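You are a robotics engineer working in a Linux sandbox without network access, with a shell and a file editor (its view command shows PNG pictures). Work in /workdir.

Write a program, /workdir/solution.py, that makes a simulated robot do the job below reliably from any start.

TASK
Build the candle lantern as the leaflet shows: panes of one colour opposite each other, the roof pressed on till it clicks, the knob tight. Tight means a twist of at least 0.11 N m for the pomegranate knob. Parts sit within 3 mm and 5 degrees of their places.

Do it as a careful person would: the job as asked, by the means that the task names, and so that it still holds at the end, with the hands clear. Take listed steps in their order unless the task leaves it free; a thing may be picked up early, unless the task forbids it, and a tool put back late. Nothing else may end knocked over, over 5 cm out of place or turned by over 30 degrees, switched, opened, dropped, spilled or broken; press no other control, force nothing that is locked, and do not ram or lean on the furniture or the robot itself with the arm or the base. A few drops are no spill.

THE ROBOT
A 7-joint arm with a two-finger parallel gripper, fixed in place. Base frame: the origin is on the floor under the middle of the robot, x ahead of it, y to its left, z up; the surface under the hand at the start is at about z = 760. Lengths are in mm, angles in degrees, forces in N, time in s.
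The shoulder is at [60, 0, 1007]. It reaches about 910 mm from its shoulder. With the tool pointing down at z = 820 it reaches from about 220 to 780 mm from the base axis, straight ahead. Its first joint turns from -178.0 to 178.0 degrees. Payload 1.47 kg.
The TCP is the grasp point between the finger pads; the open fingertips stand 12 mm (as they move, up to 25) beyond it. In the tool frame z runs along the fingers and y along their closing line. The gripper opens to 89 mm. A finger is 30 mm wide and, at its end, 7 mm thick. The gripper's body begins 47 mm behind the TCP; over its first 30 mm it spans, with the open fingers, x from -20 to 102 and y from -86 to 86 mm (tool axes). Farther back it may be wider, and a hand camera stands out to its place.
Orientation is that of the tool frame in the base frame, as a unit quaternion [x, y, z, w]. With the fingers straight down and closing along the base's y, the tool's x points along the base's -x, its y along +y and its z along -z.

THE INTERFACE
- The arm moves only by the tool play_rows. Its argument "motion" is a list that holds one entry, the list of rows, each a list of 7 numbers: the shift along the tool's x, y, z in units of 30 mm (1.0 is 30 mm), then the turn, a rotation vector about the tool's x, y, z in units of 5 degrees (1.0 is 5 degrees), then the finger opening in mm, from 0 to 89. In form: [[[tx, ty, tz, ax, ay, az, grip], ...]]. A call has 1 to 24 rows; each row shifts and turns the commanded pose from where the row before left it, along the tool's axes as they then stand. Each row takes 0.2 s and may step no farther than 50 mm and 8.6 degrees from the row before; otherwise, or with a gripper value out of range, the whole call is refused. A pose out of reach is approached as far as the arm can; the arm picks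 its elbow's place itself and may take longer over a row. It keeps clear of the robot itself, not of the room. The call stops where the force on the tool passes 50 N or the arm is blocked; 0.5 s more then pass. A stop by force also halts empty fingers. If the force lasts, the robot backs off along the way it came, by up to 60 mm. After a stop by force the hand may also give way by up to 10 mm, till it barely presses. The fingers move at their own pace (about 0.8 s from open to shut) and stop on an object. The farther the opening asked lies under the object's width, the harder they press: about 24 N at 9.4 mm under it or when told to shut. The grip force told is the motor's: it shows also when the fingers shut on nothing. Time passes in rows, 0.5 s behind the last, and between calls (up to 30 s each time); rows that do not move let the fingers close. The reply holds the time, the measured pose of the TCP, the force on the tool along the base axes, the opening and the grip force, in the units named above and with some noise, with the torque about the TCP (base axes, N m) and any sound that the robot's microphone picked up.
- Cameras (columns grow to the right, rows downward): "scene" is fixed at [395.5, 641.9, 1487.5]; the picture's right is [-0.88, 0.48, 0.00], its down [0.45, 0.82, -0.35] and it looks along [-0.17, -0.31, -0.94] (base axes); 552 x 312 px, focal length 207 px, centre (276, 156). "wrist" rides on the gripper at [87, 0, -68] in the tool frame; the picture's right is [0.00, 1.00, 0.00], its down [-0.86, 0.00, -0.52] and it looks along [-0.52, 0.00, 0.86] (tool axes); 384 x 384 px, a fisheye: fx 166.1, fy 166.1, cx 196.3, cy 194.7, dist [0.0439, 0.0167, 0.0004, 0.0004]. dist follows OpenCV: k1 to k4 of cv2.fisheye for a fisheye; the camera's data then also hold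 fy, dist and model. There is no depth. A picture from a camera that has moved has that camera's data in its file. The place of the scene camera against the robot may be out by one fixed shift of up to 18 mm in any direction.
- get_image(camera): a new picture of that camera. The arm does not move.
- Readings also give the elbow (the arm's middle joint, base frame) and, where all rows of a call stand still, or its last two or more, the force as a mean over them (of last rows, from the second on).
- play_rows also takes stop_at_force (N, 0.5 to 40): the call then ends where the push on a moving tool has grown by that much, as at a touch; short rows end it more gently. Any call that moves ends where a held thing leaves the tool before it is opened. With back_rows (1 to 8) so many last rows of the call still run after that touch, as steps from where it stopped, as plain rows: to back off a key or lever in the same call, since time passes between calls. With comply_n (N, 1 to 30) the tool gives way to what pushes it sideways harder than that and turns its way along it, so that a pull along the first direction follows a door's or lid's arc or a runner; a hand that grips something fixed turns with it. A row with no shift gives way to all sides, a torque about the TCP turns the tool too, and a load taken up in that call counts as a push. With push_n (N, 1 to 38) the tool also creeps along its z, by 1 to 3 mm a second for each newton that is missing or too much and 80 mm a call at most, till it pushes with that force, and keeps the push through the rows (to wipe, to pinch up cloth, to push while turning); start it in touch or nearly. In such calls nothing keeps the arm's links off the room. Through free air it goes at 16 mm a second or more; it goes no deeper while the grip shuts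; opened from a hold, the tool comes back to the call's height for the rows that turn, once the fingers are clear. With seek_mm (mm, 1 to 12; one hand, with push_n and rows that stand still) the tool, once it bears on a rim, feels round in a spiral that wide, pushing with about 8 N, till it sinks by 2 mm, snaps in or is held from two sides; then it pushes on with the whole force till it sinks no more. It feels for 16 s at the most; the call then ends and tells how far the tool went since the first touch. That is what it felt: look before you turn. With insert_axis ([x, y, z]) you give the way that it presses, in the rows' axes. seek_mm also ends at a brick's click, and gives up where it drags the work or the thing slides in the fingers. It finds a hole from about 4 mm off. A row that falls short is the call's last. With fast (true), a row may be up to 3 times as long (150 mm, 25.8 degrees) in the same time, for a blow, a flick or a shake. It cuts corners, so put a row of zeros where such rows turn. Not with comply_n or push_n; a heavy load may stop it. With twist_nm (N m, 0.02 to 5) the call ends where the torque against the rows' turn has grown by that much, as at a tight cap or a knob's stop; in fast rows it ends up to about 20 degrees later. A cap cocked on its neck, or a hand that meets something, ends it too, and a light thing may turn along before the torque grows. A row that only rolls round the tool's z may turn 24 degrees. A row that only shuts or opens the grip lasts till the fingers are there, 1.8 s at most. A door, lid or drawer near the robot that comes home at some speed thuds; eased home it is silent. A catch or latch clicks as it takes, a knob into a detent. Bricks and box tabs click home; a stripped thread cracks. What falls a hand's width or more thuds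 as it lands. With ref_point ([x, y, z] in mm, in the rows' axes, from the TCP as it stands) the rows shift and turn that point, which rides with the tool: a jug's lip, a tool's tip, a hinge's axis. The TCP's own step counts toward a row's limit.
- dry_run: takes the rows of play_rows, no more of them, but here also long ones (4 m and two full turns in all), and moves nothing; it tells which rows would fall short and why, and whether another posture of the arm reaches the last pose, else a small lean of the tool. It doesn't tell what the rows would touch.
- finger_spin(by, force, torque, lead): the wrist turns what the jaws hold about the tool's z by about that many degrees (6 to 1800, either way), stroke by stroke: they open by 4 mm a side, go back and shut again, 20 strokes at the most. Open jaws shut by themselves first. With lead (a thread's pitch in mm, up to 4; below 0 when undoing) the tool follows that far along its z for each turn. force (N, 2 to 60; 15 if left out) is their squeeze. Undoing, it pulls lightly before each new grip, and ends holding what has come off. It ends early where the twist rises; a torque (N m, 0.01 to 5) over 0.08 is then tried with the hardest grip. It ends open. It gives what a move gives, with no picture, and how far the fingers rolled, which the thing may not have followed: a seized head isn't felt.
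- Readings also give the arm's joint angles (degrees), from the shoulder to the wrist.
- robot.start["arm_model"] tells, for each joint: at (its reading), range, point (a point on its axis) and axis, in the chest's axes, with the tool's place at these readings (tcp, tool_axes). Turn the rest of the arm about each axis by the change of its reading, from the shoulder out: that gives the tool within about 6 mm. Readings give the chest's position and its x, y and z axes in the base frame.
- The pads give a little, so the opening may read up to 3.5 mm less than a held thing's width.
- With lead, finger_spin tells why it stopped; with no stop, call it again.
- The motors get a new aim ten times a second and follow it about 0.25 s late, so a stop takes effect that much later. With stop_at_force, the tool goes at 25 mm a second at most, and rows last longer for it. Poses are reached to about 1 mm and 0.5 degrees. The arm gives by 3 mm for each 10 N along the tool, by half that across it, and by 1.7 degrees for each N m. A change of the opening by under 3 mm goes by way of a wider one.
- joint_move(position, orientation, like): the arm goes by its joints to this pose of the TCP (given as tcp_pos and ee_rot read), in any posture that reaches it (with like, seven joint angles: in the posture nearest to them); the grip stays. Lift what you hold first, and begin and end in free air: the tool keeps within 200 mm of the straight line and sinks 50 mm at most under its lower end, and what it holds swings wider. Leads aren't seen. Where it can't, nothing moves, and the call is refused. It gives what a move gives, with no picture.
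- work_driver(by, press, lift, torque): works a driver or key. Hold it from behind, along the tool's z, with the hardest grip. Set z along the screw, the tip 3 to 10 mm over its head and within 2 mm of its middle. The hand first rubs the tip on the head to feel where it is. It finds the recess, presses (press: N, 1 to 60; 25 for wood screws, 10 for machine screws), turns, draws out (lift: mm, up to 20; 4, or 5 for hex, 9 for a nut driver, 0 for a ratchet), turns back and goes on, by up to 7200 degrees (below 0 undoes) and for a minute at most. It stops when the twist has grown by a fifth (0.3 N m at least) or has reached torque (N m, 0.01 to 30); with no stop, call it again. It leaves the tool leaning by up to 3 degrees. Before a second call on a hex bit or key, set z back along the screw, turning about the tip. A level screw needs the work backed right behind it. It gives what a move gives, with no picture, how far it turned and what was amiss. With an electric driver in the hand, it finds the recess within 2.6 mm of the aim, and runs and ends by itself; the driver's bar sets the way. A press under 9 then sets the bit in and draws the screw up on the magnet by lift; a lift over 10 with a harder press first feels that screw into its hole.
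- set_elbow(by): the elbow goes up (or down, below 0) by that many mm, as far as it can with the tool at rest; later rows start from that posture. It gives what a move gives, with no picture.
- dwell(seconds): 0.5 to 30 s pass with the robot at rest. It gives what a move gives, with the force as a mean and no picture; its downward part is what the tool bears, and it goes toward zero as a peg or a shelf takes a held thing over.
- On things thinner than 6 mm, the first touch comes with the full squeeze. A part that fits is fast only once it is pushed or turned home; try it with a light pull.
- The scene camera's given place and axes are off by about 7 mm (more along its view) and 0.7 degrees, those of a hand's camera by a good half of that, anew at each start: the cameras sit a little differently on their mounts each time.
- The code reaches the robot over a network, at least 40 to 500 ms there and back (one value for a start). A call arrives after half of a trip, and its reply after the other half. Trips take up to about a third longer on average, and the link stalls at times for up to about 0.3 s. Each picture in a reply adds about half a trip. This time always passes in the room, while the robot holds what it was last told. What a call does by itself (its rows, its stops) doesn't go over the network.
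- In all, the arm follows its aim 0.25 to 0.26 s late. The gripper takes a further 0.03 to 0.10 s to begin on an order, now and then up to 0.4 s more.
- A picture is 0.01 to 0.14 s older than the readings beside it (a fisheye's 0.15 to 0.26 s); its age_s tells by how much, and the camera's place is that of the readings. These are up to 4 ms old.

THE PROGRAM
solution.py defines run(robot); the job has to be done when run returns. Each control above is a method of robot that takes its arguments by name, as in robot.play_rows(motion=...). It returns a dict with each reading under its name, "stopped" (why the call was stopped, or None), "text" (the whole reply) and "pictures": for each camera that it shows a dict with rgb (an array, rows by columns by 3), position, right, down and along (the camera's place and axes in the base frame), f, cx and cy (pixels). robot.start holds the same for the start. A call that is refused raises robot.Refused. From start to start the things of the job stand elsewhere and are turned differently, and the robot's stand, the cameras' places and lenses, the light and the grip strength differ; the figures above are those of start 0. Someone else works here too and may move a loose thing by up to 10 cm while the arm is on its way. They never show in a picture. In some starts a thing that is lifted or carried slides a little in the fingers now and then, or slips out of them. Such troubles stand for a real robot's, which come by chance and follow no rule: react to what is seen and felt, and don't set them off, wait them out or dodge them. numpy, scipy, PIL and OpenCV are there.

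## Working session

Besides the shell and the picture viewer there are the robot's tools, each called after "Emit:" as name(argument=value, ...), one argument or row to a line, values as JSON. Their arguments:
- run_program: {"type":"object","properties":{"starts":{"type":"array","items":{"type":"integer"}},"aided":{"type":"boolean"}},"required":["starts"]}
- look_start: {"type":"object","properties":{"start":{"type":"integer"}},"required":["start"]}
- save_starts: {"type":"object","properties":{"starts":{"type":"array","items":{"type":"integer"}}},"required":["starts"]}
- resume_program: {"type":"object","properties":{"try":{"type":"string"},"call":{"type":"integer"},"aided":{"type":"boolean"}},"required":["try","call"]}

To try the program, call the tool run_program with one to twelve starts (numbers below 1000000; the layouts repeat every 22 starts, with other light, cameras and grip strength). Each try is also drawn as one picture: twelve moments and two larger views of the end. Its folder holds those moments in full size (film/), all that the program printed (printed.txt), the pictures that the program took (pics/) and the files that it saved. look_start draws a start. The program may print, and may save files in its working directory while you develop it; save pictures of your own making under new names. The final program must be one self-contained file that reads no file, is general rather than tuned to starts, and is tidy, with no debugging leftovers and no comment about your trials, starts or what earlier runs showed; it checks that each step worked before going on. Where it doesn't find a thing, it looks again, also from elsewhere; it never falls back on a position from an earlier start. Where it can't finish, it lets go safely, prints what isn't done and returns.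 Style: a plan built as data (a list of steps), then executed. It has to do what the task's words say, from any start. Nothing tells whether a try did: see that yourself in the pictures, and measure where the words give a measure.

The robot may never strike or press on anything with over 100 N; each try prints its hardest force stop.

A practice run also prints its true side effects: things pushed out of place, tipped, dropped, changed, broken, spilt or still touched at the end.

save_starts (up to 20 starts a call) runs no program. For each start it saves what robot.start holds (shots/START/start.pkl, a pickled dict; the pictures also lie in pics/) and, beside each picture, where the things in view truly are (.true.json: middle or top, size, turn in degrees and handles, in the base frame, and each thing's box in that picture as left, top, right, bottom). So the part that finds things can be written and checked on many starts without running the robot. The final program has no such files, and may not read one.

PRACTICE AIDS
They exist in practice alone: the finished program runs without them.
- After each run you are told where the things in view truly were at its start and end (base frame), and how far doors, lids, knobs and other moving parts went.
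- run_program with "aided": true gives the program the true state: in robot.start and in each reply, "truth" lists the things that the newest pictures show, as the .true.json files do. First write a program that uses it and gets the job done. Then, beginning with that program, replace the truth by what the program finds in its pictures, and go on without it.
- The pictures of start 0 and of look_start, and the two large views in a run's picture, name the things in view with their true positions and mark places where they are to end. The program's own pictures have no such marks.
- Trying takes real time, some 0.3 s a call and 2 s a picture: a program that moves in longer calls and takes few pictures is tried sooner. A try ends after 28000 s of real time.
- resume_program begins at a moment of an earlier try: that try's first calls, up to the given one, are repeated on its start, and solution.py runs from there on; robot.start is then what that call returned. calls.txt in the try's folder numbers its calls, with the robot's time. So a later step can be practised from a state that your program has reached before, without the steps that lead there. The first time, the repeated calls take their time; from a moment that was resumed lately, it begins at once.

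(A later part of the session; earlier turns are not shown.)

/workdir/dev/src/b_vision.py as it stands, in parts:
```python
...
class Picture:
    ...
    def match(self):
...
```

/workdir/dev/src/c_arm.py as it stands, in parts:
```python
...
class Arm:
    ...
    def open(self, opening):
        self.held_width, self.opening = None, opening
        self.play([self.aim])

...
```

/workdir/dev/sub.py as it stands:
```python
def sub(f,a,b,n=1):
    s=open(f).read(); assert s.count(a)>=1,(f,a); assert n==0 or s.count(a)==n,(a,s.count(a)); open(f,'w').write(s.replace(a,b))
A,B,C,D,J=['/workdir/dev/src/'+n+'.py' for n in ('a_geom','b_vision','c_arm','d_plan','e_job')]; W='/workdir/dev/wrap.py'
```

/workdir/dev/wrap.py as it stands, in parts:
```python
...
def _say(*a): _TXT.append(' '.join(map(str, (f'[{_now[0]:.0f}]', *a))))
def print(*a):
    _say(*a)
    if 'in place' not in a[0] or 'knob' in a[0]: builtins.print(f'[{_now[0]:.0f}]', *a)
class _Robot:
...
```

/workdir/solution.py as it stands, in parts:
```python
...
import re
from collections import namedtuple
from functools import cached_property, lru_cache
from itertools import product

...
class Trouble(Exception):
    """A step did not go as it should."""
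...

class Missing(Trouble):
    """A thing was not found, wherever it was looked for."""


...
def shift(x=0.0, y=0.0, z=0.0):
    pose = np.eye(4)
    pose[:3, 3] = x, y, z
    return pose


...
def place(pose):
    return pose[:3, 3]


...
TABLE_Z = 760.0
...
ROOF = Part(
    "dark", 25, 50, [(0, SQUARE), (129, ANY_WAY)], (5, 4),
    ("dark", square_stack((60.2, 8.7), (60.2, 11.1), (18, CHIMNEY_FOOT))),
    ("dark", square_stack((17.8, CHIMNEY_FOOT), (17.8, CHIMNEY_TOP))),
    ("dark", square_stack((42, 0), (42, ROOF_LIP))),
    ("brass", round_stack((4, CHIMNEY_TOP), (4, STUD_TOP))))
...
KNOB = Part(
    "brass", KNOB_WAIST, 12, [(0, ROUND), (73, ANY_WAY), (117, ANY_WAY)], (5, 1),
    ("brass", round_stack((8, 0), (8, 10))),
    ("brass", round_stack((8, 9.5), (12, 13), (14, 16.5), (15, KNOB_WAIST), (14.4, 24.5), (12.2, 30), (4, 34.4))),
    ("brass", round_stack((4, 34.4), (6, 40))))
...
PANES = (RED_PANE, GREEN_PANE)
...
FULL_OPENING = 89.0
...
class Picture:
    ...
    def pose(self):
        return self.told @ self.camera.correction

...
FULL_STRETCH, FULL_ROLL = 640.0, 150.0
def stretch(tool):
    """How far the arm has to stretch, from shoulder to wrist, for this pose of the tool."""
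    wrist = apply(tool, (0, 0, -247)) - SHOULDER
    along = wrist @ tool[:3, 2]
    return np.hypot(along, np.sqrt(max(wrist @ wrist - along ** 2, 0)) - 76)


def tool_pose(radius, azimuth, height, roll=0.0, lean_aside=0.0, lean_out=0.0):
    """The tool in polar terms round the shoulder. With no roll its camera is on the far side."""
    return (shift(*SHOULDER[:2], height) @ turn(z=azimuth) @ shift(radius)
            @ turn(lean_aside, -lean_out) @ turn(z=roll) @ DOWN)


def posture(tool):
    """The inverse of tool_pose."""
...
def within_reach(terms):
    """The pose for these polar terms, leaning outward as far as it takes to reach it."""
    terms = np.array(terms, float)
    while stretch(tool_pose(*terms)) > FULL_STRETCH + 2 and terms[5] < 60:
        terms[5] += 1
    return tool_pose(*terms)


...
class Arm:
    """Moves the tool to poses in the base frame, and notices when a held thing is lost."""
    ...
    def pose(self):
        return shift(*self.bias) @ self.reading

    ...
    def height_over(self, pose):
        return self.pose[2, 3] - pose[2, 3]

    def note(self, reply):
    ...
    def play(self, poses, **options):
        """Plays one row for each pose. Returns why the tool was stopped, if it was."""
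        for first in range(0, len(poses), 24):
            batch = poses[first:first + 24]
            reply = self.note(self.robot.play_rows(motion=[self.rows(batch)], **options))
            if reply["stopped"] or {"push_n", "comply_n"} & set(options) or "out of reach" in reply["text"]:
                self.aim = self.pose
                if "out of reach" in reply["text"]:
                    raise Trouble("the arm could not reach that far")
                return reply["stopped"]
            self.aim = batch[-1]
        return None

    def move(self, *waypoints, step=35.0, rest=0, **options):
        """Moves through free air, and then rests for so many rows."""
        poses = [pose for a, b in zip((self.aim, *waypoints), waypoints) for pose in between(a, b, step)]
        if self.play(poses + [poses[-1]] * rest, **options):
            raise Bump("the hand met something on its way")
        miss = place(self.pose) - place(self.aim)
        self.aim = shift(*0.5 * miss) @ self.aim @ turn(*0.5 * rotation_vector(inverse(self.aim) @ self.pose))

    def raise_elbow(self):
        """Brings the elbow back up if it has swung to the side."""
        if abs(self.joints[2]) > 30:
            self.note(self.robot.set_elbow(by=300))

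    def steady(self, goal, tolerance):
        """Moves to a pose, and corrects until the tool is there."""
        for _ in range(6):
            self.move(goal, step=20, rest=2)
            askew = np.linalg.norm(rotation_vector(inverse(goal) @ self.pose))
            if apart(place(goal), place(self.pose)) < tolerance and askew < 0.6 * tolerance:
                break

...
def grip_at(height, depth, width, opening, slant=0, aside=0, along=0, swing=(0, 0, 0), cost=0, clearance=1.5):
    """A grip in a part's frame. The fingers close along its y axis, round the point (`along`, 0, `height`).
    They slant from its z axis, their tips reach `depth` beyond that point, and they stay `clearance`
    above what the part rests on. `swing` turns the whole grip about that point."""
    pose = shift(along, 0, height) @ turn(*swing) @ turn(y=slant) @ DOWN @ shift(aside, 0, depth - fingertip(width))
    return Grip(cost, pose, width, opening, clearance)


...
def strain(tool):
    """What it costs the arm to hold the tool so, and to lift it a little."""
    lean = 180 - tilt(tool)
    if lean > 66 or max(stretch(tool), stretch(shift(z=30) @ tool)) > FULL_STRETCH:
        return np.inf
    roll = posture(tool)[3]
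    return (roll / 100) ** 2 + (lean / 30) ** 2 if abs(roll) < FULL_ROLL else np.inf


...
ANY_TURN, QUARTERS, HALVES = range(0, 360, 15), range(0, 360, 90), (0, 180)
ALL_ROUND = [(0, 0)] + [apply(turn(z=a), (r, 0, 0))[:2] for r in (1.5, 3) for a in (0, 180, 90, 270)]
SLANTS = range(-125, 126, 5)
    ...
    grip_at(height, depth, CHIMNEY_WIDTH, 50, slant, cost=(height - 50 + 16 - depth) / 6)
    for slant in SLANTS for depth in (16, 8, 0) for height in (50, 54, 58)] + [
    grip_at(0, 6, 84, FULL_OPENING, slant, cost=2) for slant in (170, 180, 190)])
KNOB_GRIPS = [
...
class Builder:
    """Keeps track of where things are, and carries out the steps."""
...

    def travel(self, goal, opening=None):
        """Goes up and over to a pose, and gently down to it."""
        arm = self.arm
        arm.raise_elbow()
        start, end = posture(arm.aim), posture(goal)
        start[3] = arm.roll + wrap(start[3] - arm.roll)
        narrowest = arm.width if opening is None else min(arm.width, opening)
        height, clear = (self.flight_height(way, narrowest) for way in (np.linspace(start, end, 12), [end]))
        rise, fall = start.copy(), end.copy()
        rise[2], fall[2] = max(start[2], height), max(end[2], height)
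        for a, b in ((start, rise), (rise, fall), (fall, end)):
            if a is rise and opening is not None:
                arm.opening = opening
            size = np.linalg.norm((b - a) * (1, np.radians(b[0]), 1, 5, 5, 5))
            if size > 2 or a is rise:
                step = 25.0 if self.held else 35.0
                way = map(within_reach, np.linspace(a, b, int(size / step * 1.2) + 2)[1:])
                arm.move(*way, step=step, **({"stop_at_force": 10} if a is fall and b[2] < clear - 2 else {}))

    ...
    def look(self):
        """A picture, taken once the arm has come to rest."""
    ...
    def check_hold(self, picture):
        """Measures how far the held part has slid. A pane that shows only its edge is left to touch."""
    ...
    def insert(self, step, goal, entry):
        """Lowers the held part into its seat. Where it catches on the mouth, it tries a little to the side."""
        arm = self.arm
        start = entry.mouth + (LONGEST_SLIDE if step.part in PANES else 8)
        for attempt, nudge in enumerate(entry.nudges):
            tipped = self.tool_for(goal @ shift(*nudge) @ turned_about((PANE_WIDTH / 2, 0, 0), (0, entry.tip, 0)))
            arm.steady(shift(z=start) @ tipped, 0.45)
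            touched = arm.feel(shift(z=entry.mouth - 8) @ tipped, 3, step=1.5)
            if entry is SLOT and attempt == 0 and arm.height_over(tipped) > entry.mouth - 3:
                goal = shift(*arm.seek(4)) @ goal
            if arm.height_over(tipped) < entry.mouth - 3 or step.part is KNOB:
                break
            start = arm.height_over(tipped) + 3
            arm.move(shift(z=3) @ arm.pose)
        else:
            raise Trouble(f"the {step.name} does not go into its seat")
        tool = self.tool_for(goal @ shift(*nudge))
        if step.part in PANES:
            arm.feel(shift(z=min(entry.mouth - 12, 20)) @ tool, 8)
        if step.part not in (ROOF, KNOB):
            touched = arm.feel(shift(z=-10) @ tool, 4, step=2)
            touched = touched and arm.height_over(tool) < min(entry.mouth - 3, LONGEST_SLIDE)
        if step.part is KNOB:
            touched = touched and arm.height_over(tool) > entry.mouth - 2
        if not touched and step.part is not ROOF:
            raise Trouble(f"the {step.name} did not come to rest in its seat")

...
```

Emit:
run_program(
  starts=[37,43,44,45,47,50,52,53,54,55,56,57],
  aided=true,
)

```text
start 37: the program ran to its end; ended at 1259 s after 619 calls; force stops 0; side effects: lantern candle was dropped, not set down; lantern knob was dropped, not set down; picture: runs/038_start37/film.png
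truly, at the start (base frame, mm): lantern frame middle [277.0, 365.0, 819.0], turned 50.0 degrees; lantern candle middle [325.0, 282.0, 780.0], turned -130.0 degrees; red glass pane middle [115.0, 592.0, 821.0], turned -70.0 degrees; green glass pane middle [170.0, 612.0, 821.0], turned -70.0 degrees; red glass pane middle [279.0, 652.0, 821.0], turned -70.0 degrees; green glass pane middle [224.0, 632.0, 821.0], turned -70.0 degrees; lantern roof middle [531.0, 263.0, 802.0], turned 154.0 degrees; pomegranate knob middle [401.0, 389.0, 780.0], turned 95.0 degrees; lantern roof board middle [528.0, 262.0, 764.0], turned -48.0 degrees
truly, at the end (base frame, mm): lantern frame middle [277.0, 365.0, 819.0], turned 50.0 degrees; green glass pane middle [307.0, 401.0, 826.0], turned -40.0 degrees; lantern roof middle [277.0, 365.0, 903.0], turned 140.0 degrees; pomegranate knob middle [277.0, 365.0, 949.0], turned -46.0 degrees; glass pane board middle [195.0, 621.0, 773.0], turned -70.0 degrees; lantern roof board middle [528.0, 262.0, 764.0], turned -48.0 degrees
[135] candle: the part slipped out of the fingers
[176] candle: the hand met something above the candle
[556] roof: the part slipped out of the fingers
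[680] knob: the part slipped out of the fingers
[745] knob: the part slipped out of the fingers
[1256] knob: in place

start 43: the program ran to its end; ended at 1152 s after 596 calls; force stops 0; side effects: none; picture: runs/038_start43/film.png
truly, at the start (base frame, mm): lantern frame middle [316.0, 447.0, 819.0], turned -124.0 degrees; lantern candle middle [218.0, 354.0, 786.0], turned 158.0 degrees; red glass pane middle [121.0, 532.0, 821.0], turned -45.0 degrees; green glass pane middle [161.0, 573.0, 821.0], turned -45.0 degrees; red glass pane middle [243.0, 656.0, 821.0], turned -45.0 degrees; green glass pane middle [202.0, 615.0, 821.0], turned -45.0 degrees; lantern roof middle [531.0, 311.0, 802.0], turned -136.0 degrees; pomegranate knob middle [332.0, 300.0, 780.0], turned -111.0 degrees
truly, at the end (base frame, mm): lantern frame middle [316.0, 447.0, 819.0], turned -124.0 degrees; green glass pane middle [342.0, 486.0, 826.0], turned -34.0 degrees; lantern roof middle [316.0, 447.0, 903.0], turned -124.0 degrees; pomegranate knob middle [316.0, 447.0, 949.0], turned -75.0 degrees; glass pane board middle [181.0, 593.0, 773.0], turned -44.0 degrees; lantern roof board middle [510.0, 246.0, 764.0], turned -47.0 degrees; lantern leaflet middle [659.0, 538.0, 893.0], turned -45.0 degrees
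[132] candle: the part slipped out of the fingers
[176] candle: the fingers closed to 0 mm instead of 40 mm
[558] roof: the part slipped out of the fingers
[679] knob: the part slipped out of the fingers
[825] knob: the part slipped out of the fingers
[1150] knob: in place

start 44: the program ran to its end; ended at 886 s after 468 calls; force stops 0; side effects: lantern roof was dropped, not set down; lantern candle was dropped, not set down; picture: runs/038_start44/film.png
truly, at the start (base frame, mm): lantern frame middle [372.0, 486.0, 819.0], turned -136.0 degrees; lantern candle middle [368.0, 326.0, 786.0], turned -156.0 degrees; red glass pane middle [103.0, 552.0, 821.0], turned -53.0 degrees; green glass pane middle [149.0, 587.0, 821.0], turned -53.0 degrees; red glass pane middle [242.0, 657.0, 821.0], turned -53.0 degrees; green glass pane middle [196.0, 622.0, 821.0], turned -53.0 degrees; lantern roof middle [571.0, 130.0, 802.0], turned -38.0 degrees; pomegranate knob middle [328.0, 256.0, 780.0], turned 146.0 degrees; glass pane board middle [173.0, 604.0, 773.0], turned -53.0 degrees
truly, at the end (base frame, mm): lantern frame middle [372.0, 486.0, 819.0], turned -136.0 degrees; lantern candle middle [371.0, 485.0, 800.0], turned -140.0 degrees; red glass pane middle [339.0, 519.0, 826.0], turned -136.0 degrees; green glass pane middle [339.0, 453.0, 826.0], turned -45.0 degrees; red glass pane middle [405.0, 452.0, 826.0], turned -136.0 degrees; green glass pane middle [406.0, 519.0, 826.0], turned -46.0 degrees; lantern roof middle [725.0, 42.0, 791.0], turned 174.0 degrees; pomegranate knob middle [328.0, 256.0, 780.0], turned 146.0 degrees; sponge middle [781.0, -109.0, 776.0]; spoon rest middle [810.0, 216.0, 774.0], turned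 39.0 degrees; lantern roof board middle [542.0, 243.0, 764.0], turned -41.0 degrees; trivet middle [997.0, -7.0, 769.0], turned -40.0 degrees; candle snuffer middle [904.0, -185.0, 775.0], turned -141.0 degrees; steel wax pitcher middle [982.0, 239.0, 808.0], turned 105.0 degrees
[130] candle: the part slipped out of the fingers
[529] roof: the part slipped out of the fingers
[576] roof: the fingers closed to 0 mm instead of 84 mm
[616] roof: the fingers closed to 0 mm instead of 84 mm
[652] roof: the fingers closed to 0 mm instead of 84 mm
[688] roof: the fingers closed to 0 mm instead of 84 mm
[723] roof: the fingers closed to 0 mm instead of 84 mm
[765] roof: the fingers closed to 0 mm instead of 84 mm
[805] roof: the fingers closed to 0 mm instead of 84 mm
[843] roof: the fingers closed to 0 mm instead of 84 mm
[881] roof: the fingers closed to 0 mm instead of 84 mm
[882] Stopped: the roof could not be fitted. Not done: roof, knob.

start 45: the program ran to its end; ended at 1517 s after 659 calls; force stops 0; side effects: lantern roof was dropped, not set down; lantern candle was dropped, not set down; picture: runs/038_start45/film.png
truly, at the start (base frame, mm): lantern frame middle [360.0, 464.0, 819.0], turned 113.0 degrees; lantern candle middle [353.0, 290.0, 786.0], turned -113.0 degrees; red glass pane middle [112.0, 543.0, 821.0], turned -49.0 degrees; green glass pane middle [156.0, 581.0, 821.0], turned -49.0 degrees; red glass pane middle [243.0, 658.0, 821.0], turned -49.0 degrees; green glass pane middle [199.0, 620.0, 821.0], turned -49.0 degrees; lantern roof middle [562.0, 304.0, 802.0], turned 116.0 degrees; pomegranate knob middle [210.0, 346.0, 780.0], turned 80.0 degrees; lantern roof board middle [559.0, 226.0, 764.0], turned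 -50.0 degrees; lantern leaflet middle [702.0, 517.0, 893.0], turned -48.0 degrees; glass pane board middle [177.0, 601.0, 773.0], turned -49.0 degrees
truly, at the end (base frame, mm): lantern frame middle [281.0, 437.0, 819.0], turned 114.0 degrees; red glass pane middle [261.0, 480.0, 826.0], turned -156.0 degrees; green glass pane middle [324.0, 455.0, 826.0], turned -66.0 degrees; lantern roof middle [281.0, 437.0, 903.0], turned 114.0 degrees; pomegranate knob middle [281.0, 437.0, 949.0], turned -97.0 degrees; glass pane board middle [177.0, 600.0, 773.0], turned -49.0 degrees
[149] candle: the part slipped out of the fingers
[604] roof: the part slipped out of the fingers
[774] roof: the roof does not go into its seat
[952] knob: the part slipped out of the fingers
[1514] knob: in place

start 47: the program ran to its end; ended at 1109 s after 513 calls; force stops 0; side effects: lantern knob on the floor; lantern knob was dropped, not set down; lantern candle was dropped, not set down; picture: runs/038_start47/film.png
truly, at the start (base frame, mm): lantern frame middle [331.0, 533.0, 819.0], turned 137.0 degrees; lantern candle middle [175.0, 461.0, 786.0], turned -96.0 degrees; red glass pane middle [50.0, 601.0, 821.0], turned -55.0 degrees; green glass pane middle [97.0, 634.0, 821.0], turned -55.0 degrees; red glass pane middle [192.0, 700.0, 821.0], turned -55.0 degrees; green glass pane middle [145.0, 667.0, 821.0], turned -55.0 degrees; lantern roof middle [431.0, 347.0, 802.0], turned -132.0 degrees; pomegranate knob middle [359.0, 234.0, 789.0], turned -74.0 degrees; glass pane board middle [121.0, 650.0, 773.0], turned -55.0 degrees
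truly, at the end (base frame, mm): lantern frame middle [331.0, 533.0, 819.0], turned 137.0 degrees; red glass pane middle [298.0, 565.0, 826.0], turned -133.0 degrees; green glass pane middle [298.0, 499.0, 826.0], turned -43.0 degrees; lantern roof middle [331.0, 533.0, 903.0], turned -133.0 degrees; glass pane board middle [120.0, 650.0, 773.0], turned -55.0 degrees
[134] candle: the part slipped out of the fingers
[729] roof: the part slipped out of the fingers
[864] knob: the part slipped out of the fingers
[1099] Stopped: the knob is nowhere to be seen. Not done: knob.

start 50: the program ran to its end; ended at 1048 s after 524 calls; force stops 0; side effects: none; picture: runs/038_start50/film.png
truly, at the start (base frame, mm): lantern frame middle [325.0, 449.0, 819.0], turned -43.0 degrees; lantern candle middle [298.0, 200.0, 786.0], turned -97.0 degrees; red glass pane middle [46.0, 530.0, 821.0], turned -45.0 degrees; green glass pane middle [87.0, 571.0, 821.0], turned -45.0 degrees; red glass pane middle [170.0, 652.0, 821.0], turned -45.0 degrees; green glass pane middle [129.0, 612.0, 821.0], turned -45.0 degrees; lantern roof middle [524.0, 57.0, 793.0], turned -153.0 degrees; pomegranate knob middle [219.0, 372.0, 780.0], turned -106.0 degrees; glass pane board middle [108.0, 591.0, 773.0], turned -45.0 degrees
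truly, at the end (base frame, mm): lantern frame middle [325.0, 449.0, 819.0], turned -43.0 degrees; red glass pane middle [291.0, 481.0, 826.0], turned -133.0 degrees; lantern roof middle [325.0, 449.0, 903.0], turned -133.0 degrees; pomegranate knob middle [325.0, 449.0, 949.0], turned -167.0 degrees; lantern roof board middle [477.0, 306.0, 764.0], turned -45.0 degrees; glass pane board middle [108.0, 592.0, 773.0], turned -45.0 degrees; lantern leaflet middle [634.0, 571.0, 893.0], turned -45.0 degrees
[127] candle: the part slipped out of the fingers
[518] roof: the part slipped out of the fingers
[662] knob: the part slipped out of the fingers
[1046] knob: in place

start 52: the program ran to its end; ended at 323 s after 154 calls; force stops 0; side effects: none; picture: runs/038_start52/film.png
truly, at the start (base frame, mm): lantern frame middle [408.0, 193.0, 819.0], turned 116.0 degrees; lantern candle middle [337.0, -212.0, 790.0], turned 74.0 degrees; red glass pane middle [356.0, 463.0, 821.0], turned -88.0 degrees; green glass pane middle [414.0, 466.0, 821.0], turned -88.0 degrees; red glass pane middle [530.0, 471.0, 821.0], turned -88.0 degrees; green glass pane middle [472.0, 468.0, 821.0], turned -88.0 degrees; lantern roof middle [490.0, -100.0, 802.0], turned -82.0 degrees; pomegranate knob middle [453.0, 39.0, 775.0], turned 159.0 degrees; lantern roof board middle [445.0, -90.0, 764.0], turned -90.0 degrees; lantern leaflet middle [767.0, 6.0, 893.0], turned -94.0 degrees
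truly, at the end (base frame, mm): lantern frame middle [408.0, 193.0, 819.0], turned 116.0 degrees; lantern candle middle [407.0, 194.0, 800.0], turned -138.0 degrees; red glass pane middle [356.0, 463.0, 821.0], turned -88.0 degrees; green glass pane middle [414.0, 466.0, 821.0], turned -88.0 degrees; red glass pane middle [530.0, 471.0, 821.0], turned -88.0 degrees; green glass pane middle [472.0, 468.0, 821.0], turned -88.0 degrees; lantern roof middle [490.0, -100.0, 802.0], turned -82.0 degrees; pomegranate knob middle [453.0, 39.0, 775.0], turned 159.0 degrees; glass pane board middle [443.0, 467.0, 773.0], turned -88.0 degrees; lantern roof board middle [445.0, -90.0, 764.0], turned -90.0 degrees; lantern leaflet middle [767.0, 6.0, 893.0], turned -94.0 degrees
[142] candle: the part slipped out of the fingers
[297] candle: the arm could not reach that far
[300] candle: the arm could not reach that far
[304] candle: the arm could not reach that far
[307] candle: the arm could not reach that far
[310] candle: the arm could not reach that far
[313] candle: the arm could not reach that far
[316] candle: the arm could not reach that far
[319] candle: the arm could not reach that far
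[320] Stopped: the candle could not be fitted. Not done: candle, first red pane, second red pane, first green pane, second green pane, roof, knob.
[323] The hand could not be drawn back all the way: the arm could not reach that far.

start 53: the program ran to its end; ended at 1265 s after 576 calls; force stops 0; side effects: none; picture: runs/038_start53/film.png
truly, at the start (base frame, mm): lantern frame middle [443.0, 158.0, 819.0], turned 141.0 degrees; lantern candle middle [379.0, 12.0, 786.0], turned -69.0 degrees; red glass pane middle [363.0, 401.0, 821.0], turned -88.0 degrees; green glass pane middle [421.0, 404.0, 821.0], turned -88.0 degrees; red glass pane middle [537.0, 409.0, 821.0], turned -88.0 degrees; green glass pane middle [479.0, 406.0, 821.0], turned -88.0 degrees; lantern roof middle [504.0, -76.0, 802.0], turned 156.0 degrees; pomegranate knob middle [430.0, -211.0, 789.0], turned -29.0 degrees; glass pane board middle [450.0, 405.0, 773.0], turned -88.0 degrees
truly, at the end (base frame, mm): lantern frame middle [443.0, 158.0, 819.0], turned 141.0 degrees; green glass pane middle [414.0, 121.0, 826.0], turned 141.0 degrees; red glass pane middle [480.0, 128.0, 826.0], turned -129.0 degrees; lantern roof middle [443.0, 158.0, 903.0], turned -129.0 degrees; pomegranate knob middle [443.0, 158.0, 949.0], turned 104.0 degrees; glass pane board middle [452.0, 405.0, 773.0], turned -88.0 degrees; lantern roof board middle [445.0, -140.0, 764.0], turned -90.0 degrees; lantern leaflet middle [760.0, -50.0, 893.0], turned -90.0 degrees
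truly, parts that move: left hot plate heat dial turns from 210 (shut) to 0 (open) degrees: 210 at the start, 210 to 210 on the way, 210 at the end
[138] candle: the part slipped out of the fingers
[595] roof: the part slipped out of the fingers
[732] knob: the fingers closed to 0 mm instead of 30 mm
[788] knob: the part slipped out of the fingers
[1263] knob: in place

start 54: the program ran to its end; ended at 1124 s after 479 calls; force stops 0; side effects: none; picture: runs/038_start54/film.png
truly, at the start (base frame, mm): lantern frame middle [277.0, 343.0, 819.0], turned -43.0 degrees; lantern candle middle [417.0, 121.0, 795.0], turned 176.0 degrees; red glass pane middle [112.0, 478.0, 821.0], turned -36.0 degrees; green glass pane middle [146.0, 525.0, 821.0], turned -36.0 degrees; red glass pane middle [214.0, 619.0, 821.0], turned -36.0 degrees; green glass pane middle [180.0, 572.0, 821.0], turned -36.0 degrees; lantern roof middle [498.0, 297.0, 802.0], turned 5.0 degrees; pomegranate knob middle [334.0, 231.0, 780.0], turned 150.0 degrees; glass pane board middle [163.0, 548.0, 773.0], turned -36.0 degrees
truly, at the end (base frame, mm): lantern frame middle [327.0, 422.0, 819.0], turned -41.0 degrees; lantern roof middle [327.0, 422.0, 903.0], turned 49.0 degrees; pomegranate knob middle [283.0, 339.0, 775.0], turned 72.0 degrees; glass pane board middle [163.0, 548.0, 773.0], turned -36.0 degrees; lantern roof board middle [508.0, 207.0, 764.0], turned -48.0 degrees
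[234] candle: the part slipped out of the fingers
[594] roof: the part slipped out of the fingers
[644] roof: the part slipped out of the fingers
[764] knob: the part slipped out of the fingers
[790] knob: there is no way to grip the knob as it lies
[829] knob: there is no way to grip the knob as it lies
[864] knob: there is no way to grip the knob as it lies
[902] knob: there is no way to grip the knob as it lies
[939] knob: there is no way to grip the knob as it lies
[977] knob: there is no way to grip the knob as it lies
[1016] knob: there is no way to grip the knob as it lies
[1053] knob: there is no way to grip the knob as it lies
[1092] knob: there is no way to grip the knob as it lies
[1123] Stopped: the knob could not be fitted. Not done: knob.

start 55: the program ran to its end; ended at 230 s after 90 calls; force stops 0; side effects: lantern candle on the floor; picture: runs/038_start55/film.png
truly, at the start (base frame, mm): lantern frame middle [423.0, 246.0, 819.0], turned 0.0 degrees; lantern candle middle [405.0, 22.0, 795.0], turned 99.0 degrees; red glass pane middle [369.0, 454.0, 821.0], turned -74.0 degrees; green glass pane middle [425.0, 470.0, 821.0], turned -74.0 degrees; red glass pane middle [536.0, 501.0, 821.0], turned -74.0 degrees; green glass pane middle [481.0, 485.0, 821.0], turned -74.0 degrees; lantern roof middle [380.0, -106.0, 802.0], turned -87.0 degrees; pomegranate knob middle [390.0, 127.0, 780.0], turned -37.0 degrees; glass pane board middle [453.0, 477.0, 773.0], turned -74.0 degrees
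truly, at the end (base frame, mm): lantern frame middle [423.0, 246.0, 819.0], turned 0.0 degrees; red glass pane middle [369.0, 454.0, 821.0], turned -74.0 degrees; green glass pane middle [425.0, 470.0, 821.0], turned -74.0 degrees; red glass pane middle [536.0, 501.0, 821.0], turned -74.0 degrees; green glass pane middle [481.0, 485.0, 821.0], turned -74.0 degrees; lantern roof middle [380.0, -106.0, 802.0], turned -87.0 degrees; pomegranate knob middle [390.0, 127.0, 780.0], turned -37.0 degrees; sponge middle [375.0, -430.0, 776.0]; spoon rest middle [625.0, -220.0, 774.0], turned -6.0 degrees; trivet middle [600.0, -510.0, 769.0], turned -85.0 degrees; candle snuffer middle [408.0, -570.0, 775.0], turned 174.0 degrees; steel wax pitcher middle [763.0, -326.0, 808.0], turned 60.0 degrees; lantern roof board middle [445.0, -40.0, 764.0], turned -90.0 degrees
[128] candle: the part slipped out of the fingers
[200] Stopped: the candle is nowhere to be seen. Not done: candle, first red pane, second red pane, first green pane, second green pane, roof, knob.

start 56: the program ran to its end; ended at 1178 s after 601 calls; force stops 0; side effects: none; picture: runs/038_start56/film.png
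truly, at the start (base frame, mm): lantern frame middle [358.0, 396.0, 819.0], turned -114.0 degrees; lantern candle middle [426.0, 200.0, 790.0], turned -75.0 degrees; red glass pane middle [116.0, 606.0, 821.0], turned -30.0 degrees; green glass pane middle [146.0, 656.0, 821.0], turned -30.0 degrees; red glass pane middle [204.0, 756.0, 821.0], turned -30.0 degrees; green glass pane middle [175.0, 706.0, 821.0], turned -30.0 degrees; lantern roof middle [556.0, 342.0, 802.0], turned 113.0 degrees; pomegranate knob middle [614.0, 212.0, 789.0], turned 83.0 degrees; lantern roof board middle [555.0, 287.0, 764.0], turned -45.0 degrees
truly, at the end (base frame, mm): lantern frame middle [358.0, 396.0, 819.0], turned -114.0 degrees; red glass pane middle [315.0, 416.0, 826.0], turned -114.0 degrees; lantern roof middle [358.0, 396.0, 903.0], turned 156.0 degrees; pomegranate knob middle [358.0, 396.0, 949.0], turned -25.0 degrees; lantern roof board middle [555.0, 287.0, 764.0], turned -45.0 degrees
[129] candle: the part slipped out of the fingers
[686] roof: the part slipped out of the fingers
[809] knob: the part slipped out of the fingers
[1176] knob: in place

start 57: the program ran to its end; ended at 235 s after 99 calls; force stops 0; side effects: none; picture: runs/038_start57/film.png
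truly, at the start (base frame, mm): lantern frame middle [297.0, 296.0, 819.0], turned -36.0 degrees; lantern candle middle [386.0, 230.0, 786.0], turned 134.0 degrees; red glass pane middle [97.0, 495.0, 821.0], turned -63.0 degrees; green glass pane middle [149.0, 522.0, 821.0], turned -63.0 degrees; red glass pane middle [252.0, 575.0, 821.0], turned -63.0 degrees; green glass pane middle [200.0, 549.0, 821.0], turned -63.0 degrees; lantern roof middle [585.0, 51.0, 799.0], turned 128.0 degrees; pomegranate knob middle [444.0, 274.0, 775.0], turned 18.0 degrees; lantern roof board middle [520.0, 181.0, 764.0], turned -45.0 degrees; glass pane board middle [175.0, 535.0, 773.0], turned -63.0 degrees; lantern leaflet middle [685.0, 492.0, 893.0], turned -38.0 degrees
truly, at the end (base frame, mm): lantern frame middle [297.0, 296.0, 819.0], turned -36.0 degrees; lantern candle middle [214.0, 95.0, 66.0], turned -121.0 degrees; red glass pane middle [97.0, 495.0, 821.0], turned -63.0 degrees; green glass pane middle [149.0, 522.0, 821.0], turned -63.0 degrees; red glass pane middle [252.0, 575.0, 821.0], turned -63.0 degrees; green glass pane middle [200.0, 549.0, 821.0], turned -63.0 degrees; lantern roof middle [585.0, 51.0, 799.0], turned 128.0 degrees; pomegranate knob middle [444.0, 274.0, 775.0], turned 18.0 degrees; glass pane board middle [175.0, 535.0, 773.0], turned -63.0 degrees; craft stick middle [130.0, 817.0, 761.0], turned -47.0 degrees; craft stick middle [147.0, 818.0, 761.0], turned -46.0 degrees
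[126] candle: the part slipped out of the fingers
[230] Stopped: the candle is nowhere to be seen. Not done: candle, first red pane, second red pane, first green pane, second green pane, roof, knob.
```

```bash
cd /workdir; cut -c1-210 runs/038_start52/log.txt | sed -n '4,60p'
```

```text
[72] stock {'frame': (408, 194), 'rack': (443, 467), 'candle': (335, -211), 'first red pane': (356, 463), 'second red pane': (530, 471), 'first green pane': (414, 466), 'second green pane': (472, 469), 'roof': 
[110]    elbow [10.0, -26.3, -45.7, 145.9, -22.7, 55.6, -41.7] -> [-22.9, -19.0, -14.3, 146.8, -6.0, 52.1, -55.2] None
[117]  #11 candle 0.82 [ 337.7 -211.   790.7] y5.0 t16.3 (err [0.7 1.  0.7] y74 t15); []
[117]   way [353.3 -38.2 817.   -1.5  13.1  -9.7] [398.7  29.1 827.3  -3.3   0.   -0. ] [ 0.   0.  53.4] 40.0
[137] INJECT candle [ 338.3 -219.6  879.5]
[142] candle: the part slipped out of the fingers
[156]  #13 candle 0.81 [ 318.6 -248.8  779.9] y-20.1 t92.0 (err [ 0.6  0.2 -0.1] y160 t90); []
[168]  #15 candle 0.86 [ 318.4 -248.7  779.6] y-20.5 t91.3 (err [ 0.4  0.3 -0.4] y160 t90); []
[168]   way [363.6 -45.6 790.3 -64.8  32.9 -15.5] [320.5 -26.8 807.1  -3.2  -3.1  54.9] [-11.    0.   37.7] 40.0
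[208]  #16 hold [-1.8  0.   0.5] [ 0. -0.  0.] true [-0.4  1.6 -0.7] 1
[216]    touch [-0.   0.2  6.5] 2.5
[221]    elbow [6.6, -42.8, -58.3, 177.7, -156.6, 27.4, 123.0] -> [-17.1, -30.1, -14.8, 174.7, -167.9, 20.6, 162.8] None
[231]    elbow [-142.0, -64.8, 75.8, 128.1, -118.3, -85.0, 174.8] -> [-141.8, -63.9, 76.1, 128.0, -118.9, -84.2, 175.3] None
[237]  #18 candle 0.82 [ 355.2 -150.3  794.1] y6.0 t0.3 (err [ 0.2  0.7 -0.9] y173 t0); []
[242]    elbow [-137.9, -32.6, 89.9, 123.6, -142.2, -62.4, 79.1] -> [-155.7, -11.1, 122.1, 120.6, -167.8, -53.9, 106.5] None
[243]    elbow [-155.7, -11.1, 122.1, 120.6, -167.8, -53.9, 106.5] -> [-155.6, -11.2, 122.0, 120.6, -167.8, -54.0, 106.5] None
[260]    elbow [-144.7, -31.9, 99.7, 127.6, -139.0, -53.7, 133.7] -> [-158.1, -18.3, 121.3, 125.0, -157.8, -46.9, 153.0] None
[267]  #19 hold [-0.   0.  -1.3] [-0.  -0.2  0. ] true [-0.9 -0.  -1. ] 1
[270]    elbow [-86.2, -32.9, 90.6, 108.5, -145.6, -74.1, 148.4] -> [-91.3, -19.9, 106.3, 106.7, -159.5, -68.6, 162.7] None
[288]    touch [-0.7  0.8 10.3] 4
[293]    elbow [-101.1, -39.2, 109.2, 110.5, -137.2, -61.8, 144.2] -> [-131.1, -22.6, 154.5, 106.9, -168.0, -52.6, 172.2] None
[297]    REACH [-97.1, -72.4, 77.6, 111.4, -110.8, -94.6, 175.3] [408.1, 193.0, 914.8]
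[297] candle: the arm could not reach that far
[300]    elbow [-97.2, -72.3, 77.7, 111.4, -110.8, -94.6, 175.3] -> [-97.2, -72.3, 77.7, 111.4, -110.8, -94.6, 175.3] None
[300]    REACH [-97.0, -72.4, 77.7, 112.0, -110.7, -94.4, 175.4] [406.9, 191.2, 912.6]
[300] candle: the arm could not reach that far
[303]    elbow [-97.0, -72.4, 77.7, 112.0, -110.7, -94.4, 175.4] -> [-97.0, -72.4, 77.7, 112.0, -110.7, -94.4, 175.4] None
[304]    REACH [-97.0, -72.6, 77.8, 112.1, -110.6, -94.3, 175.8] [407.1, 191.3, 911.4]
[304] candle: the arm could not reach that far
[306]    elbow [-97.0, -72.6, 77.8, 112.1, -110.6, -94.3, 175.8] -> [-97.0, -72.6, 77.8, 112.1, -110.6, -94.3, 175.8] None
[307]    REACH [-97.0, -72.6, 77.9, 112.4, -110.5, -94.1, 175.6] [406.8, 190.5, 910.4]
[307] candle: the arm could not reach that far
[309]    elbow [-97.0, -72.6, 77.9, 112.4, -110.6, -94.1, 175.6] -> [-97.0, -72.6, 77.9, 112.4, -110.6, -94.1, 175.6] None
[310]    REACH [-97.2, -73.5, 77.5, 112.8, -109.9, -94.7, 175.6] [406.5, 189.6, 909.1]
[310] candle: the arm could not reach that far
[312]    elbow [-97.1, -73.5, 77.5, 112.7, -109.9, -94.7, 175.6] -> [-97.1, -73.5, 77.5, 112.7, -109.9, -94.7, 175.6] None
[313]    REACH [-97.1, -73.5, 77.5, 112.7, -109.9, -94.7, 175.6] [406.5, 190.1, 908.9]
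[313] candle: the arm could not reach that far
[315]    elbow [-97.1, -73.5, 77.5, 112.7, -109.9, -94.7, 175.6] -> [-97.1, -73.5, 77.5, 112.7, -109.9, -94.7, 175.6] None
[316]    REACH [-97.1, -73.5, 77.6, 113.0, -109.9, -94.6, 175.4] [406.3, 188.9, 907.8]
[316] candle: the arm could not reach that far
[318]    elbow [-97.1, -73.5, 77.5, 113.0, -109.9, -94.6, 175.4] -> [-97.1, -73.5, 77.5, 113.0, -109.9, -94.6, 175.4] None
[319]    REACH [-96.7, -73.5, 77.3, 113.8, -109.4, -94.2, 175.5] [406.2, 189.0, 907.5]
[319] candle: the arm could not reach that far
[320] Stopped: the candle could not be fitted. Not done: candle, first red pane, second red pane, first green pane, second green pane, roof, knob.
[322]    elbow [-96.7, -73.5, 77.3, 113.8, -109.4, -94.2, 175.5] -> [-96.7, -73.5, 77.3, 113.8, -109.4, -94.2, 175.5] None
[323]    REACH [-96.8, -72.9, 76.4, 113.3, -110.3, -94.8, 175.6] [406.1, 187.9, 916.5]
[323] The hand could not be drawn back all the way: the arm could not reach that far.
[323] cpu 132 real 997
```

```bash
cd /workdir; f(){ echo "== $1"; grep -v elbow runs/038_start$1/log.txt | awk -F'[][]' -v a=$2 -v b=$3 '$2>=a && $2<=b' | cut -c1-190; }; f 44 520 620; f 45 600 900; f 37 135 200; f 37 680 760; f 43 130 190; f 43 679 830; f 54 594 650; f 54 760 800
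```

```text
== 44
[525] INJECT roof [573.3 131.8 992.1]
[526]    heard thud [573.2, 132.1, 992.5]
[529] roof: the part slipped out of the fingers
[539]  #42 roof 0.82 [657.6  66.6 792.4] y54.6 t133.9 (err [-1.4  1.6  1.4] y145 t131); []
[552]  #44 roof 0.69 [657.6  65.8 793.1] y54.4 t132.0 (err [-1.4  0.8  2.1] y145 t131); []
[552]   no way
[552]   way [578.2   8.2 820.1  50.6 -24.5  42.3] [506.8  17.7 829.5  37.8 -25.4 -32.1] [ 1.3  0.  -7.4] 84
[576] roof: the fingers closed to 0 mm instead of 84 mm
[590]  #46 roof 0.66 [665.4  61.  793.7] y57.0 t131.6 (err [-1.6  1.   2.7] y147 t131); []
[590]   no way
[590]   way [584.2   7.5 820.5  53.7 -22.1  44.1] [506.8  17.7 829.8  37.3 -25.5 -32.1] [ 1.3  0.  -7.4] 84
[616] roof: the fingers closed to 0 mm instead of 84 mm
== 45
[601]    heard thud [569.6, 305.3, 961.7]
[604] roof: the part slipped out of the fingers
[617]  #42 roof 0.79 [575.  298.3 801.9] y34.1 t0.4 (err [-1.   0.3 -0.1] y124 t0); [0.38]
[633]  #44 roof 0.80 [575.2 298.1 801.5] y34.0 t0.4 (err [-0.8  0.1 -0.5] y124 t0); []
[664]  #45 hold [-0.   0.  -0.1] [-0.1  0.2 -0.1] true [ 0.5  1.6 -0.2] 0
[664]  #45 lantern True [-1.5  0.4 -0. ]
[675]    heard snap [282.2, 436.7, 942.6]
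[675]    touch [0.6 0.3 6.8] 3
[677]    heard pop [282.3, 437.3, 947.5]
[687]    touch [-0.3  0.1  7.9] 3
[700]    touch [-0.1 -0.1  9.2] 3
[712]    heard snap [281.8, 436.9, 942.6]
[712]    touch [ 0.8 -0.8  6.8] 3
[715]    heard pop [281.2, 436.5, 948.2]
[725]    touch [-0.6  0.8  8.8] 3
[737]    touch [ 1.3 -0.4 10.1] 3
[747]    touch [-1.8  0.4 11.2] 3
[760]    touch [ 0.3  0.1 10.1] 3
[773]    touch [ 0.8 -0.3 11.7] 3
[774] roof: the roof does not go into its seat
[790]  #46 hold [-0.   0.  10.3] [ 0.1 -0.3 -0.1] true [0.8 1.1 9.9] 1
[798]    touch [1.  0.2 8.5] 2.5
[817]  #48 roof 0.80 [576.6 297.6 801.5] y33.9 t0.2 (err [-0.4  0.6 -0.5] y124 t0); []
[847]  #49 hold [-0.1  0.1  7.5] [-0.   0.2 -0.1] true [1.2 1.  7.7] 0
[861]    touch [-0.2  0.3  1.4] 3
[864]    heard snap [281.8, 436.9, 944.7]
[882]    seat 0.89
[882]  #51 in place? True [280.3 437.2 903.5] y24.3 t0.2 (err [-0.7  0.2  0.5] y114 t0)
[882] roof: in place
[894]    rack err [-1.4 -0.4] 0.4 moved [0.7 0.7]
[894]  #53 knob 0.82 [209.5 346.8 781.7] y0.5 t0.0 (err [-0.5  0.8  1.7] y80 t0); []
[900]   no way
[900]   way [371.6  67.4 793.  -36.8 -21.   28. ] [476.4  14.7 800.4  -4.1  -2.5  34.9] [-7.6  0.  31.3] 30.0
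== 37
[135] candle: the part slipped out of the fingers
[146]  #13 candle 0.76 [360.9 267.1 790.3] y-0.4 t18.9 (err [ 0.9 -0.9 -0.7] y-119 t18); []
[157]  #15 candle 0.81 [360.6 267.3 790.2] y21.3 t18.0 (err [ 0.6 -0.7 -0.8] y-119 t18); []
[157]   no way
[157]   way [402.6  41.9 803.4 -81.9  -3.1  -1.9] [464.   16.9 809.1  -4.4   1.2 -15. ] [ 2.4  0.  39.1] 40.0
[176]    touch [ 2.2  2.2 30.9] 6
[176] candle: the hand met something above the candle
[188]  #17 candle 0.78 [355.8 295.  786.4] y9.7 t0.4 (err [ 0.8 -1.   0.4] y-104 t0); []
== 37
[680] knob: the part slipped out of the fingers
[694]  #53 knob 0.79 [402.9 386.7 780. ] y11.0 t0.1 (err [ 0.9 -0.3  0. ] y100 t0); []
[709]  #55 knob 0.85 [402.8 387.1 780.2] y-10.5 t0.2 (err [0.8 0.1 0.2] y100 t0); []
[709]   no way
[709]   way [520.1  48.3 793.4 -28.8   7.  -13.2] [618.3  36.6 803.3   5.9  -1.6 -14.9] [ 3.4  0.  33.2] 30.0
[742] INJECT knob [399.7 396.  952.5]
[743]    heard thud [399.9, 396.9, 952.4]
[745] knob: the part slipped out of the fingers
[757]  #57 knob 0.79 [372.  437.1 773.9] y-94.0 t117.0 (err [ 1.   0.1 -2.1] y-100 t117); []
== 43
[132] candle: the part slipped out of the fingers
[144]  #13 candle 0.66 [220.6 317.9 786.5] y-3.3 t6.0 (err [-1.4 -3.1  0.5] y156 t0); []
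[157]    rack err [-1.7 -1.2] 0.5 moved [0.6 0.2]
[157]  #15 candle 0.73 [221.6 319.8 785.6] y7.9 t0.9 (err [-0.4 -1.2 -0.4] y156 t0); []
[176] candle: the fingers closed to 0 mm instead of 40 mm
[190]    rack err [-1.6 -1.2] 0.7 moved [-0.1 -0. ]
[190]  #17 candle 0.82 [279.7 317.8 785.9] y-18.0 t1.0 (err [-0.3 -1.2 -0.1] y156 t0); []
== 43
[679] knob: the part slipped out of the fingers
[692]  #55 knob 0.72 [356.5 349.1 774.4] y114.9 t73.0 (err [-0.5 -0.9 -0.6] y116 t73); []
[707]    rack err [-0.7 -1.6] 0.1 moved [1.1 0.8]
[707]  #57 knob 0.75 [356.7 349.5 775.4] y112.7 t73.0 (err [-0.3 -0.5  0.4] y116 t73); []
[707]   no way
[707]   way [ 455.    48.7  790.4 -107.1   26.6   10.5] [433.   22.9 800.7  90.    0.    0. ] [  0.  -16.4  24.6] 42.0
[767]  #58 hold [0.  0.  1.3] [-0. -0.  0.] true [1.3 0.7 1.3] 78
[775]    touch [-1.   1.   8.3] 2.5
[789]  #60 knob 0.78 [462.3 164.  785.1] y-57.8 t72.9 (err [ 0.3 -1.   1.1] y-76 t73); []
[789]   way [426.5  22.  799.5  10.3   5.   27.5] [459.1  18.  801.2  -4.6   3.6 -44.9] [11.4  0.  31.9] 30.0
[825]    heard thud [496.3, 141.4, 873.9]
[825]    stopped stopped in row 4: the held thing left the tool; the commanded pose is now the measured one [496.3, 141.4, 873.9] 0.0
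[825] knob: the part slipped out of the fingers
== 54
[594] roof: the part slipped out of the fingers
[604]  #59 roof 0.88 [476.9 295.4 801.3] y6.4 t0.1 (err [ 0.9 -0.6 -0.7] y6 t0); [0.46]
[623]  #61 roof 0.85 [477.3 295.2 801.9] y6.3 t0.2 (err [ 1.3 -0.8 -0.1] y6 t0); []
[644]    stopped stopped in row 7: the held thing left the tool; the commanded pose is now the measured one [476.1, 295.4, 991.6] 0.0
[644] roof: the part slipped out of the fingers
== 54
[760] INJECT knob [329.1 235.8 904.4]
[764] knob: the part slipped out of the fingers
[774]  #72 knob 0.82 [283.7 338.9 775. ] y47.8 t73.2 (err [ 0.7 -0.1 -0. ] y72 t73); []
[790]    rack err [1.4 0.7] -0.2 moved [-0.  -0.2]
[790]  #74 knob 0.85 [283.6 339.1 775. ] y47.0 t73.4 (err [ 0.6  0.1 -0. ] y72 t73); []
[790]   no way
[790]   no way
[790]   no way
[790] knob: there is no way to grip the knob as it lies
```

```bash
cd /workdir; python3 - <<'E'
import glob,re,numpy as np
for f in sorted(glob.glob('runs/0[23][0-9]_*/log.txt')):
    if int(f[5:8])<26: continue
    way=None; out=[]
    for l in open(f):
        m=re.match(r'\[(\d+)\]\s+way \[(.*?)\] \[(.*?)\]',l)
        if m:
            a,b=(np.array(m[i].split(),float) for i in (2,3)); way=[m[1],a[[0,3,4,5]].round(),b[[0,3,4,5]].round(),None]; out.append(way)
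        m=re.match(r'\[(\d+)\]\s+elbow \[(.*?)\]',l)
        if m and way and int(m[1])-int(way[0])<75:
            j=np.array(m[2].split(','),float)
            if way[3] is None or abs(j[4])>abs(way[3][4]): way[3]=j.round()
    for w in out:
        if w[3] is not None and abs(w[3][4])>40 or max(w[1][3],w[2][3])>34: print(f[5:-8],*w)
E
```

```text
026_start13 767 [475. 106. -11. -12.] [406.   1.   1.  65.] None
026_start15 168 [453.   0.   0.  45.] [475. -36.  27. -36.] None
033_start16 491 [325. -46.  17. -16.] [441.   2.   2.  50.] None
034_start20 116 [248.  -3.   7.  14.] [416.  40.   0.  -0.] [  7. -71. -65. 177. -66.  57.  37.]
034_start30 568 [448.   2.   2.  38.] [488.   3.  -2. -35.] None
034_start35 551 [440.  40.  24.  29.] [534.  -0.   0. -35.] [ 96. -27. -92. 152.  45.   2. -96.]
037_start42 104 [245.  -0.   7.  14.] [416.  40.  -0.  -0.] [ 16. -87. -41. 165. -44.  82.  36.]
037_start44 152 [460. -72.  33. -10.] [442.  -5.  -4.  45.] [ -6.   8.  39. 164.  23. -38. -12.]
037_start45 1143 [484.   0.   0.  43.] [495.  -4.   2. -30.] [103.  21. -41. 154. -22. -37.  24.]
037_start48 650 [581. -65.  17.  -8.] [475.   5.   5.  55.] [ 84.  34. -50. 157. -23. -62.  29.]
037_start51 149 [397. -56.  34. -23.] [500.  -2.  -2.  50.] [-71.  34.  76. 112. -37.  64. -34.]
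037_start51 697 [520.  79. -28.  -5.] [498.  -2.  -2.  45.] [-46.  20.  50. 151.  32. -36. -31.]
037_start6 891 [478.  34.  21.  31.] [523.   2.  -2. -35.] [ -20.   10.   47.  141.   84.   15. -117.]
038_start44 552 [578.  51. -24.  42.] [507.  38. -25. -32.] None
038_start44 590 [584.  54. -22.  44.] [507.  37. -26. -32.] None
038_start44 631 [594.  57. -20.  44.] [507.  38. -25. -32.] None
038_start44 666 [599.  62. -16.  45.] [507.  38. -25. -32.] None
038_start44 703 [605.  68. -11.  47.] [507.  38. -25. -32.] None
038_start44 738 [611.  71.  -8.  48.] [507.  38. -25. -32.] None
038_start44 780 [617.  75.  -5.  48.] [507.  38. -25. -32.] [-19.  41.  35.  76. -24.  70. -47.]
038_start44 821 [624.  78.  -2.  48.] [507.  38. -25. -32.] [-24.  47.  45.  72. -33.  74. -44.]
038_start44 859 [631.  84.   2.  50.] [507.  38. -25. -32.] None
038_start45 900 [372. -37. -21.  28.] [476.  -4.  -2.  35.] [ 41. -29.  35. 165. -50.  15.  92.]
038_start47 264 [383.  -1.  -0.  45.] [411. -17.  13. -43.] None
038_start50 692 [376.  49.  29.  25.] [523.   2.  -1. -35.] [ 125.  -17.  -72.  158.   64.   18. -121.]
038_start52 168 [364. -65.  33. -16.] [320.  -3.  -3.  55.] [   7.  -43.  -58.  178. -157.   27.  123.]
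038_start53 890 [427.  -6.  -4.  38.] [406.   0.  -0. -35.] [-135.  -10.  109.  165.   -7.  -26.   18.]
038_start56 152 [465.  19.  -8. -24.] [496.  -6.  -7.  65.] [-18.  14.  41. 114. -12.  56. -52.]
```

```bash
cd /workdir/dev; python3 - <<'E'
from sub import *
sub(C,'''    def steady(self, goal, tolerance):''','''    def is_twisted(self):
        """Whether the wrist has flipped or, if the hand is empty, whether the arm is anywhere near that."""
        elbow, forearm, wrist = abs(self.joints[2]), abs(self.joints[4]), self.joints[5]
        return forearm > 100 or not self.held_width and (max(elbow, forearm) > 60 or wrist < 10)

    def swing(self, goal):
        """Goes by the joints to a pose in free air, with the elbow up and the wrist straight."""
        _, azimuth, _, roll, _, _ = posture(goal)
        self.note(self.robot.joint_move(
            position=(place(goal) - self.bias).tolist(), like=[azimuth, 0, 0, 100, 0, 80, -roll],
            orientation=Rotation.from_matrix(goal[:3, :3]).as_quat().tolist()))
        self.aim = self.pose

    def steady(self, goal, tolerance):''')
sub(J,'''    def travel(self, goal, opening=None):
        """Goes up and over to a pose, and gently down to it."""
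        arm = self.arm
        arm.raise_elbow()
''','''    def travel(self, goal, opening=None):
        """Goes to a pose. If a leaning grip has twisted the arm, it is first set right, high above everything."""
        arm = self.arm
        arm.raise_elbow()
        if arm.is_twisted():
            _, azimuth, _, *angles = posture(arm.aim)
            with suppress(OutOfReach):
                self.fly(within_reach([480, azimuth, TABLE_Z + 340, *angles]))
            arm.swing(tool_pose(450, azimuth, TABLE_Z + 360))
        self.fly(goal, opening)

    def fly(self, goal, opening=None):
        """Goes up and over to a pose, and gently down to it."""
        arm = self.arm
''')
sub(A,'from collections import namedtuple\n','from collections import namedtuple\nfrom contextlib import suppress\n')
sub(A,'''class Missing(Trouble):''','''class OutOfReach(Trouble):
    """The arm fell short of a pose."""


class Missing(Trouble):''')
sub(C,'raise Trouble("the arm could not reach that far")','raise OutOfReach("the arm could not reach that far")')
sub(D,'''    roll = posture(tool)[3]
    return (roll / 100) ** 2 + (lean / 30) ** 2 if abs(roll) < FULL_ROLL else np.inf''','''    roll, folding = posture(tool)[3], max(250 - stretch(tool), 0)
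    return (roll / 100) ** 2 + (lean / 30) ** 2 + (folding / 50) ** 2 if abs(roll) < FULL_ROLL else np.inf''')
sub(J,'ALL_ROUND = [(0, 0)] + [','ALL_ROUND = [(0, 0), (0, 0)] + [')
sub(J,'''            if arm.height_over(tipped) < entry.mouth - 3 or step.part is KNOB:
                break
            start = arm.height_over(tipped) + 3
            arm.move(shift(z=3) @ arm.pose)
''','''            if arm.height_over(tipped) < entry.mouth - 3 or step.part is KNOB or step.part is ROOF and arm.clicked:
                break
            start = arm.height_over(tipped) + 3
            arm.move(shift(z=3) @ arm.pose)
            if attempt == 0 and step.part not in PANES:
                self.check_hold(self.look())
''')
sub(J,'''Where it catches on the mouth, it tries a little to the side."""''','''Where it catches on the mouth, it looks whether
        the part has slid in the fingers, and tries a little to the side."""''')
sub(J,'''for height in (50, 54, 58)] + [
    grip_at(0, 6, 84, FULL_OPENING, slant, cost=2) for slant in (170, 180, 190)])''','''for height in (50, 54, 58)])''')
E
cat >> wrap.py <<'E'
_sw = Arm.swing
def _swing(a, g):
    j, p = a.joints, posture(a.pose); _sw(a, g); _say('   SWING', j, p, '->', a.joints, posture(a.pose))
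Arm.swing = _swing
E
cd ..; awk '$2>214 && $2<232 || $2>290 && $2<300' runs/038_start52/calls.txt; grep -n "elbow" runs/038_start53/log.txt | awk -F'[][]' '$2>880 && $2<960' | cut -c1-170; awk '$2>915 && $2<950' runs/038_start53/calls.txt
cat > dev/x2.py <<'E'

def run(robot):
    r=_Robot(robot); b=Builder.__new__(Builder); b.robot=r; b.arm=Arm(r); b.held=None; b.things={}; b.lantern_top=880
    print('start',b.arm.joints,posture(b.arm.pose))
    try:
        for roll in (-60,60):
            b.travel(tool_pose(330,posture(b.arm.pose)[1],900,roll),89); print(b.arm.joints,posture(b.arm.pose))
    finally: builtins.print('\n'.join(_TXT))
E
cat dev/src/*.py dev/wrap.py dev/x2.py > solution.py; python3 -c "import solution"
```

```text
86 216.5 s play_rows
87 217.7 s play_rows
88 219.5 s play_rows
89 221.2 s set_elbow
90 222.7 s play_rows
91 226.3 s play_rows
92 227.9 s play_rows
93 229.2 s dwell
94 229.5 s get_image
95 230.9 s set_elbow
127 291.4 s play_rows
128 293.1 s set_elbow
129 294.5 s play_rows
130 297.3 s play_rows
131 298.3 s play_rows
132 299.5 s set_elbow
69:[921]    elbow [-134.9, -10.3, 109.2, 164.9, -7.2, -26.5, 18.5] -> [-135.0, -10.4, 109.3, 164.9, -7.2, -26.6, 18.5] None
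422 916.8 s play_rows
423 918.2 s play_rows
424 920.0 s play_rows
425 921.1 s set_elbow
426 923.2 s play_rows
427 927.7 s play_rows
428 932.0 s play_rows
429 933.4 s dwell
430 933.8 s get_image
431 935.7 s play_rows
432 937.1 s play_rows
433 942.3 s play_rows
434 943.6 s play_rows
435 945.4 s play_rows
436 946.9 s play_rows
```

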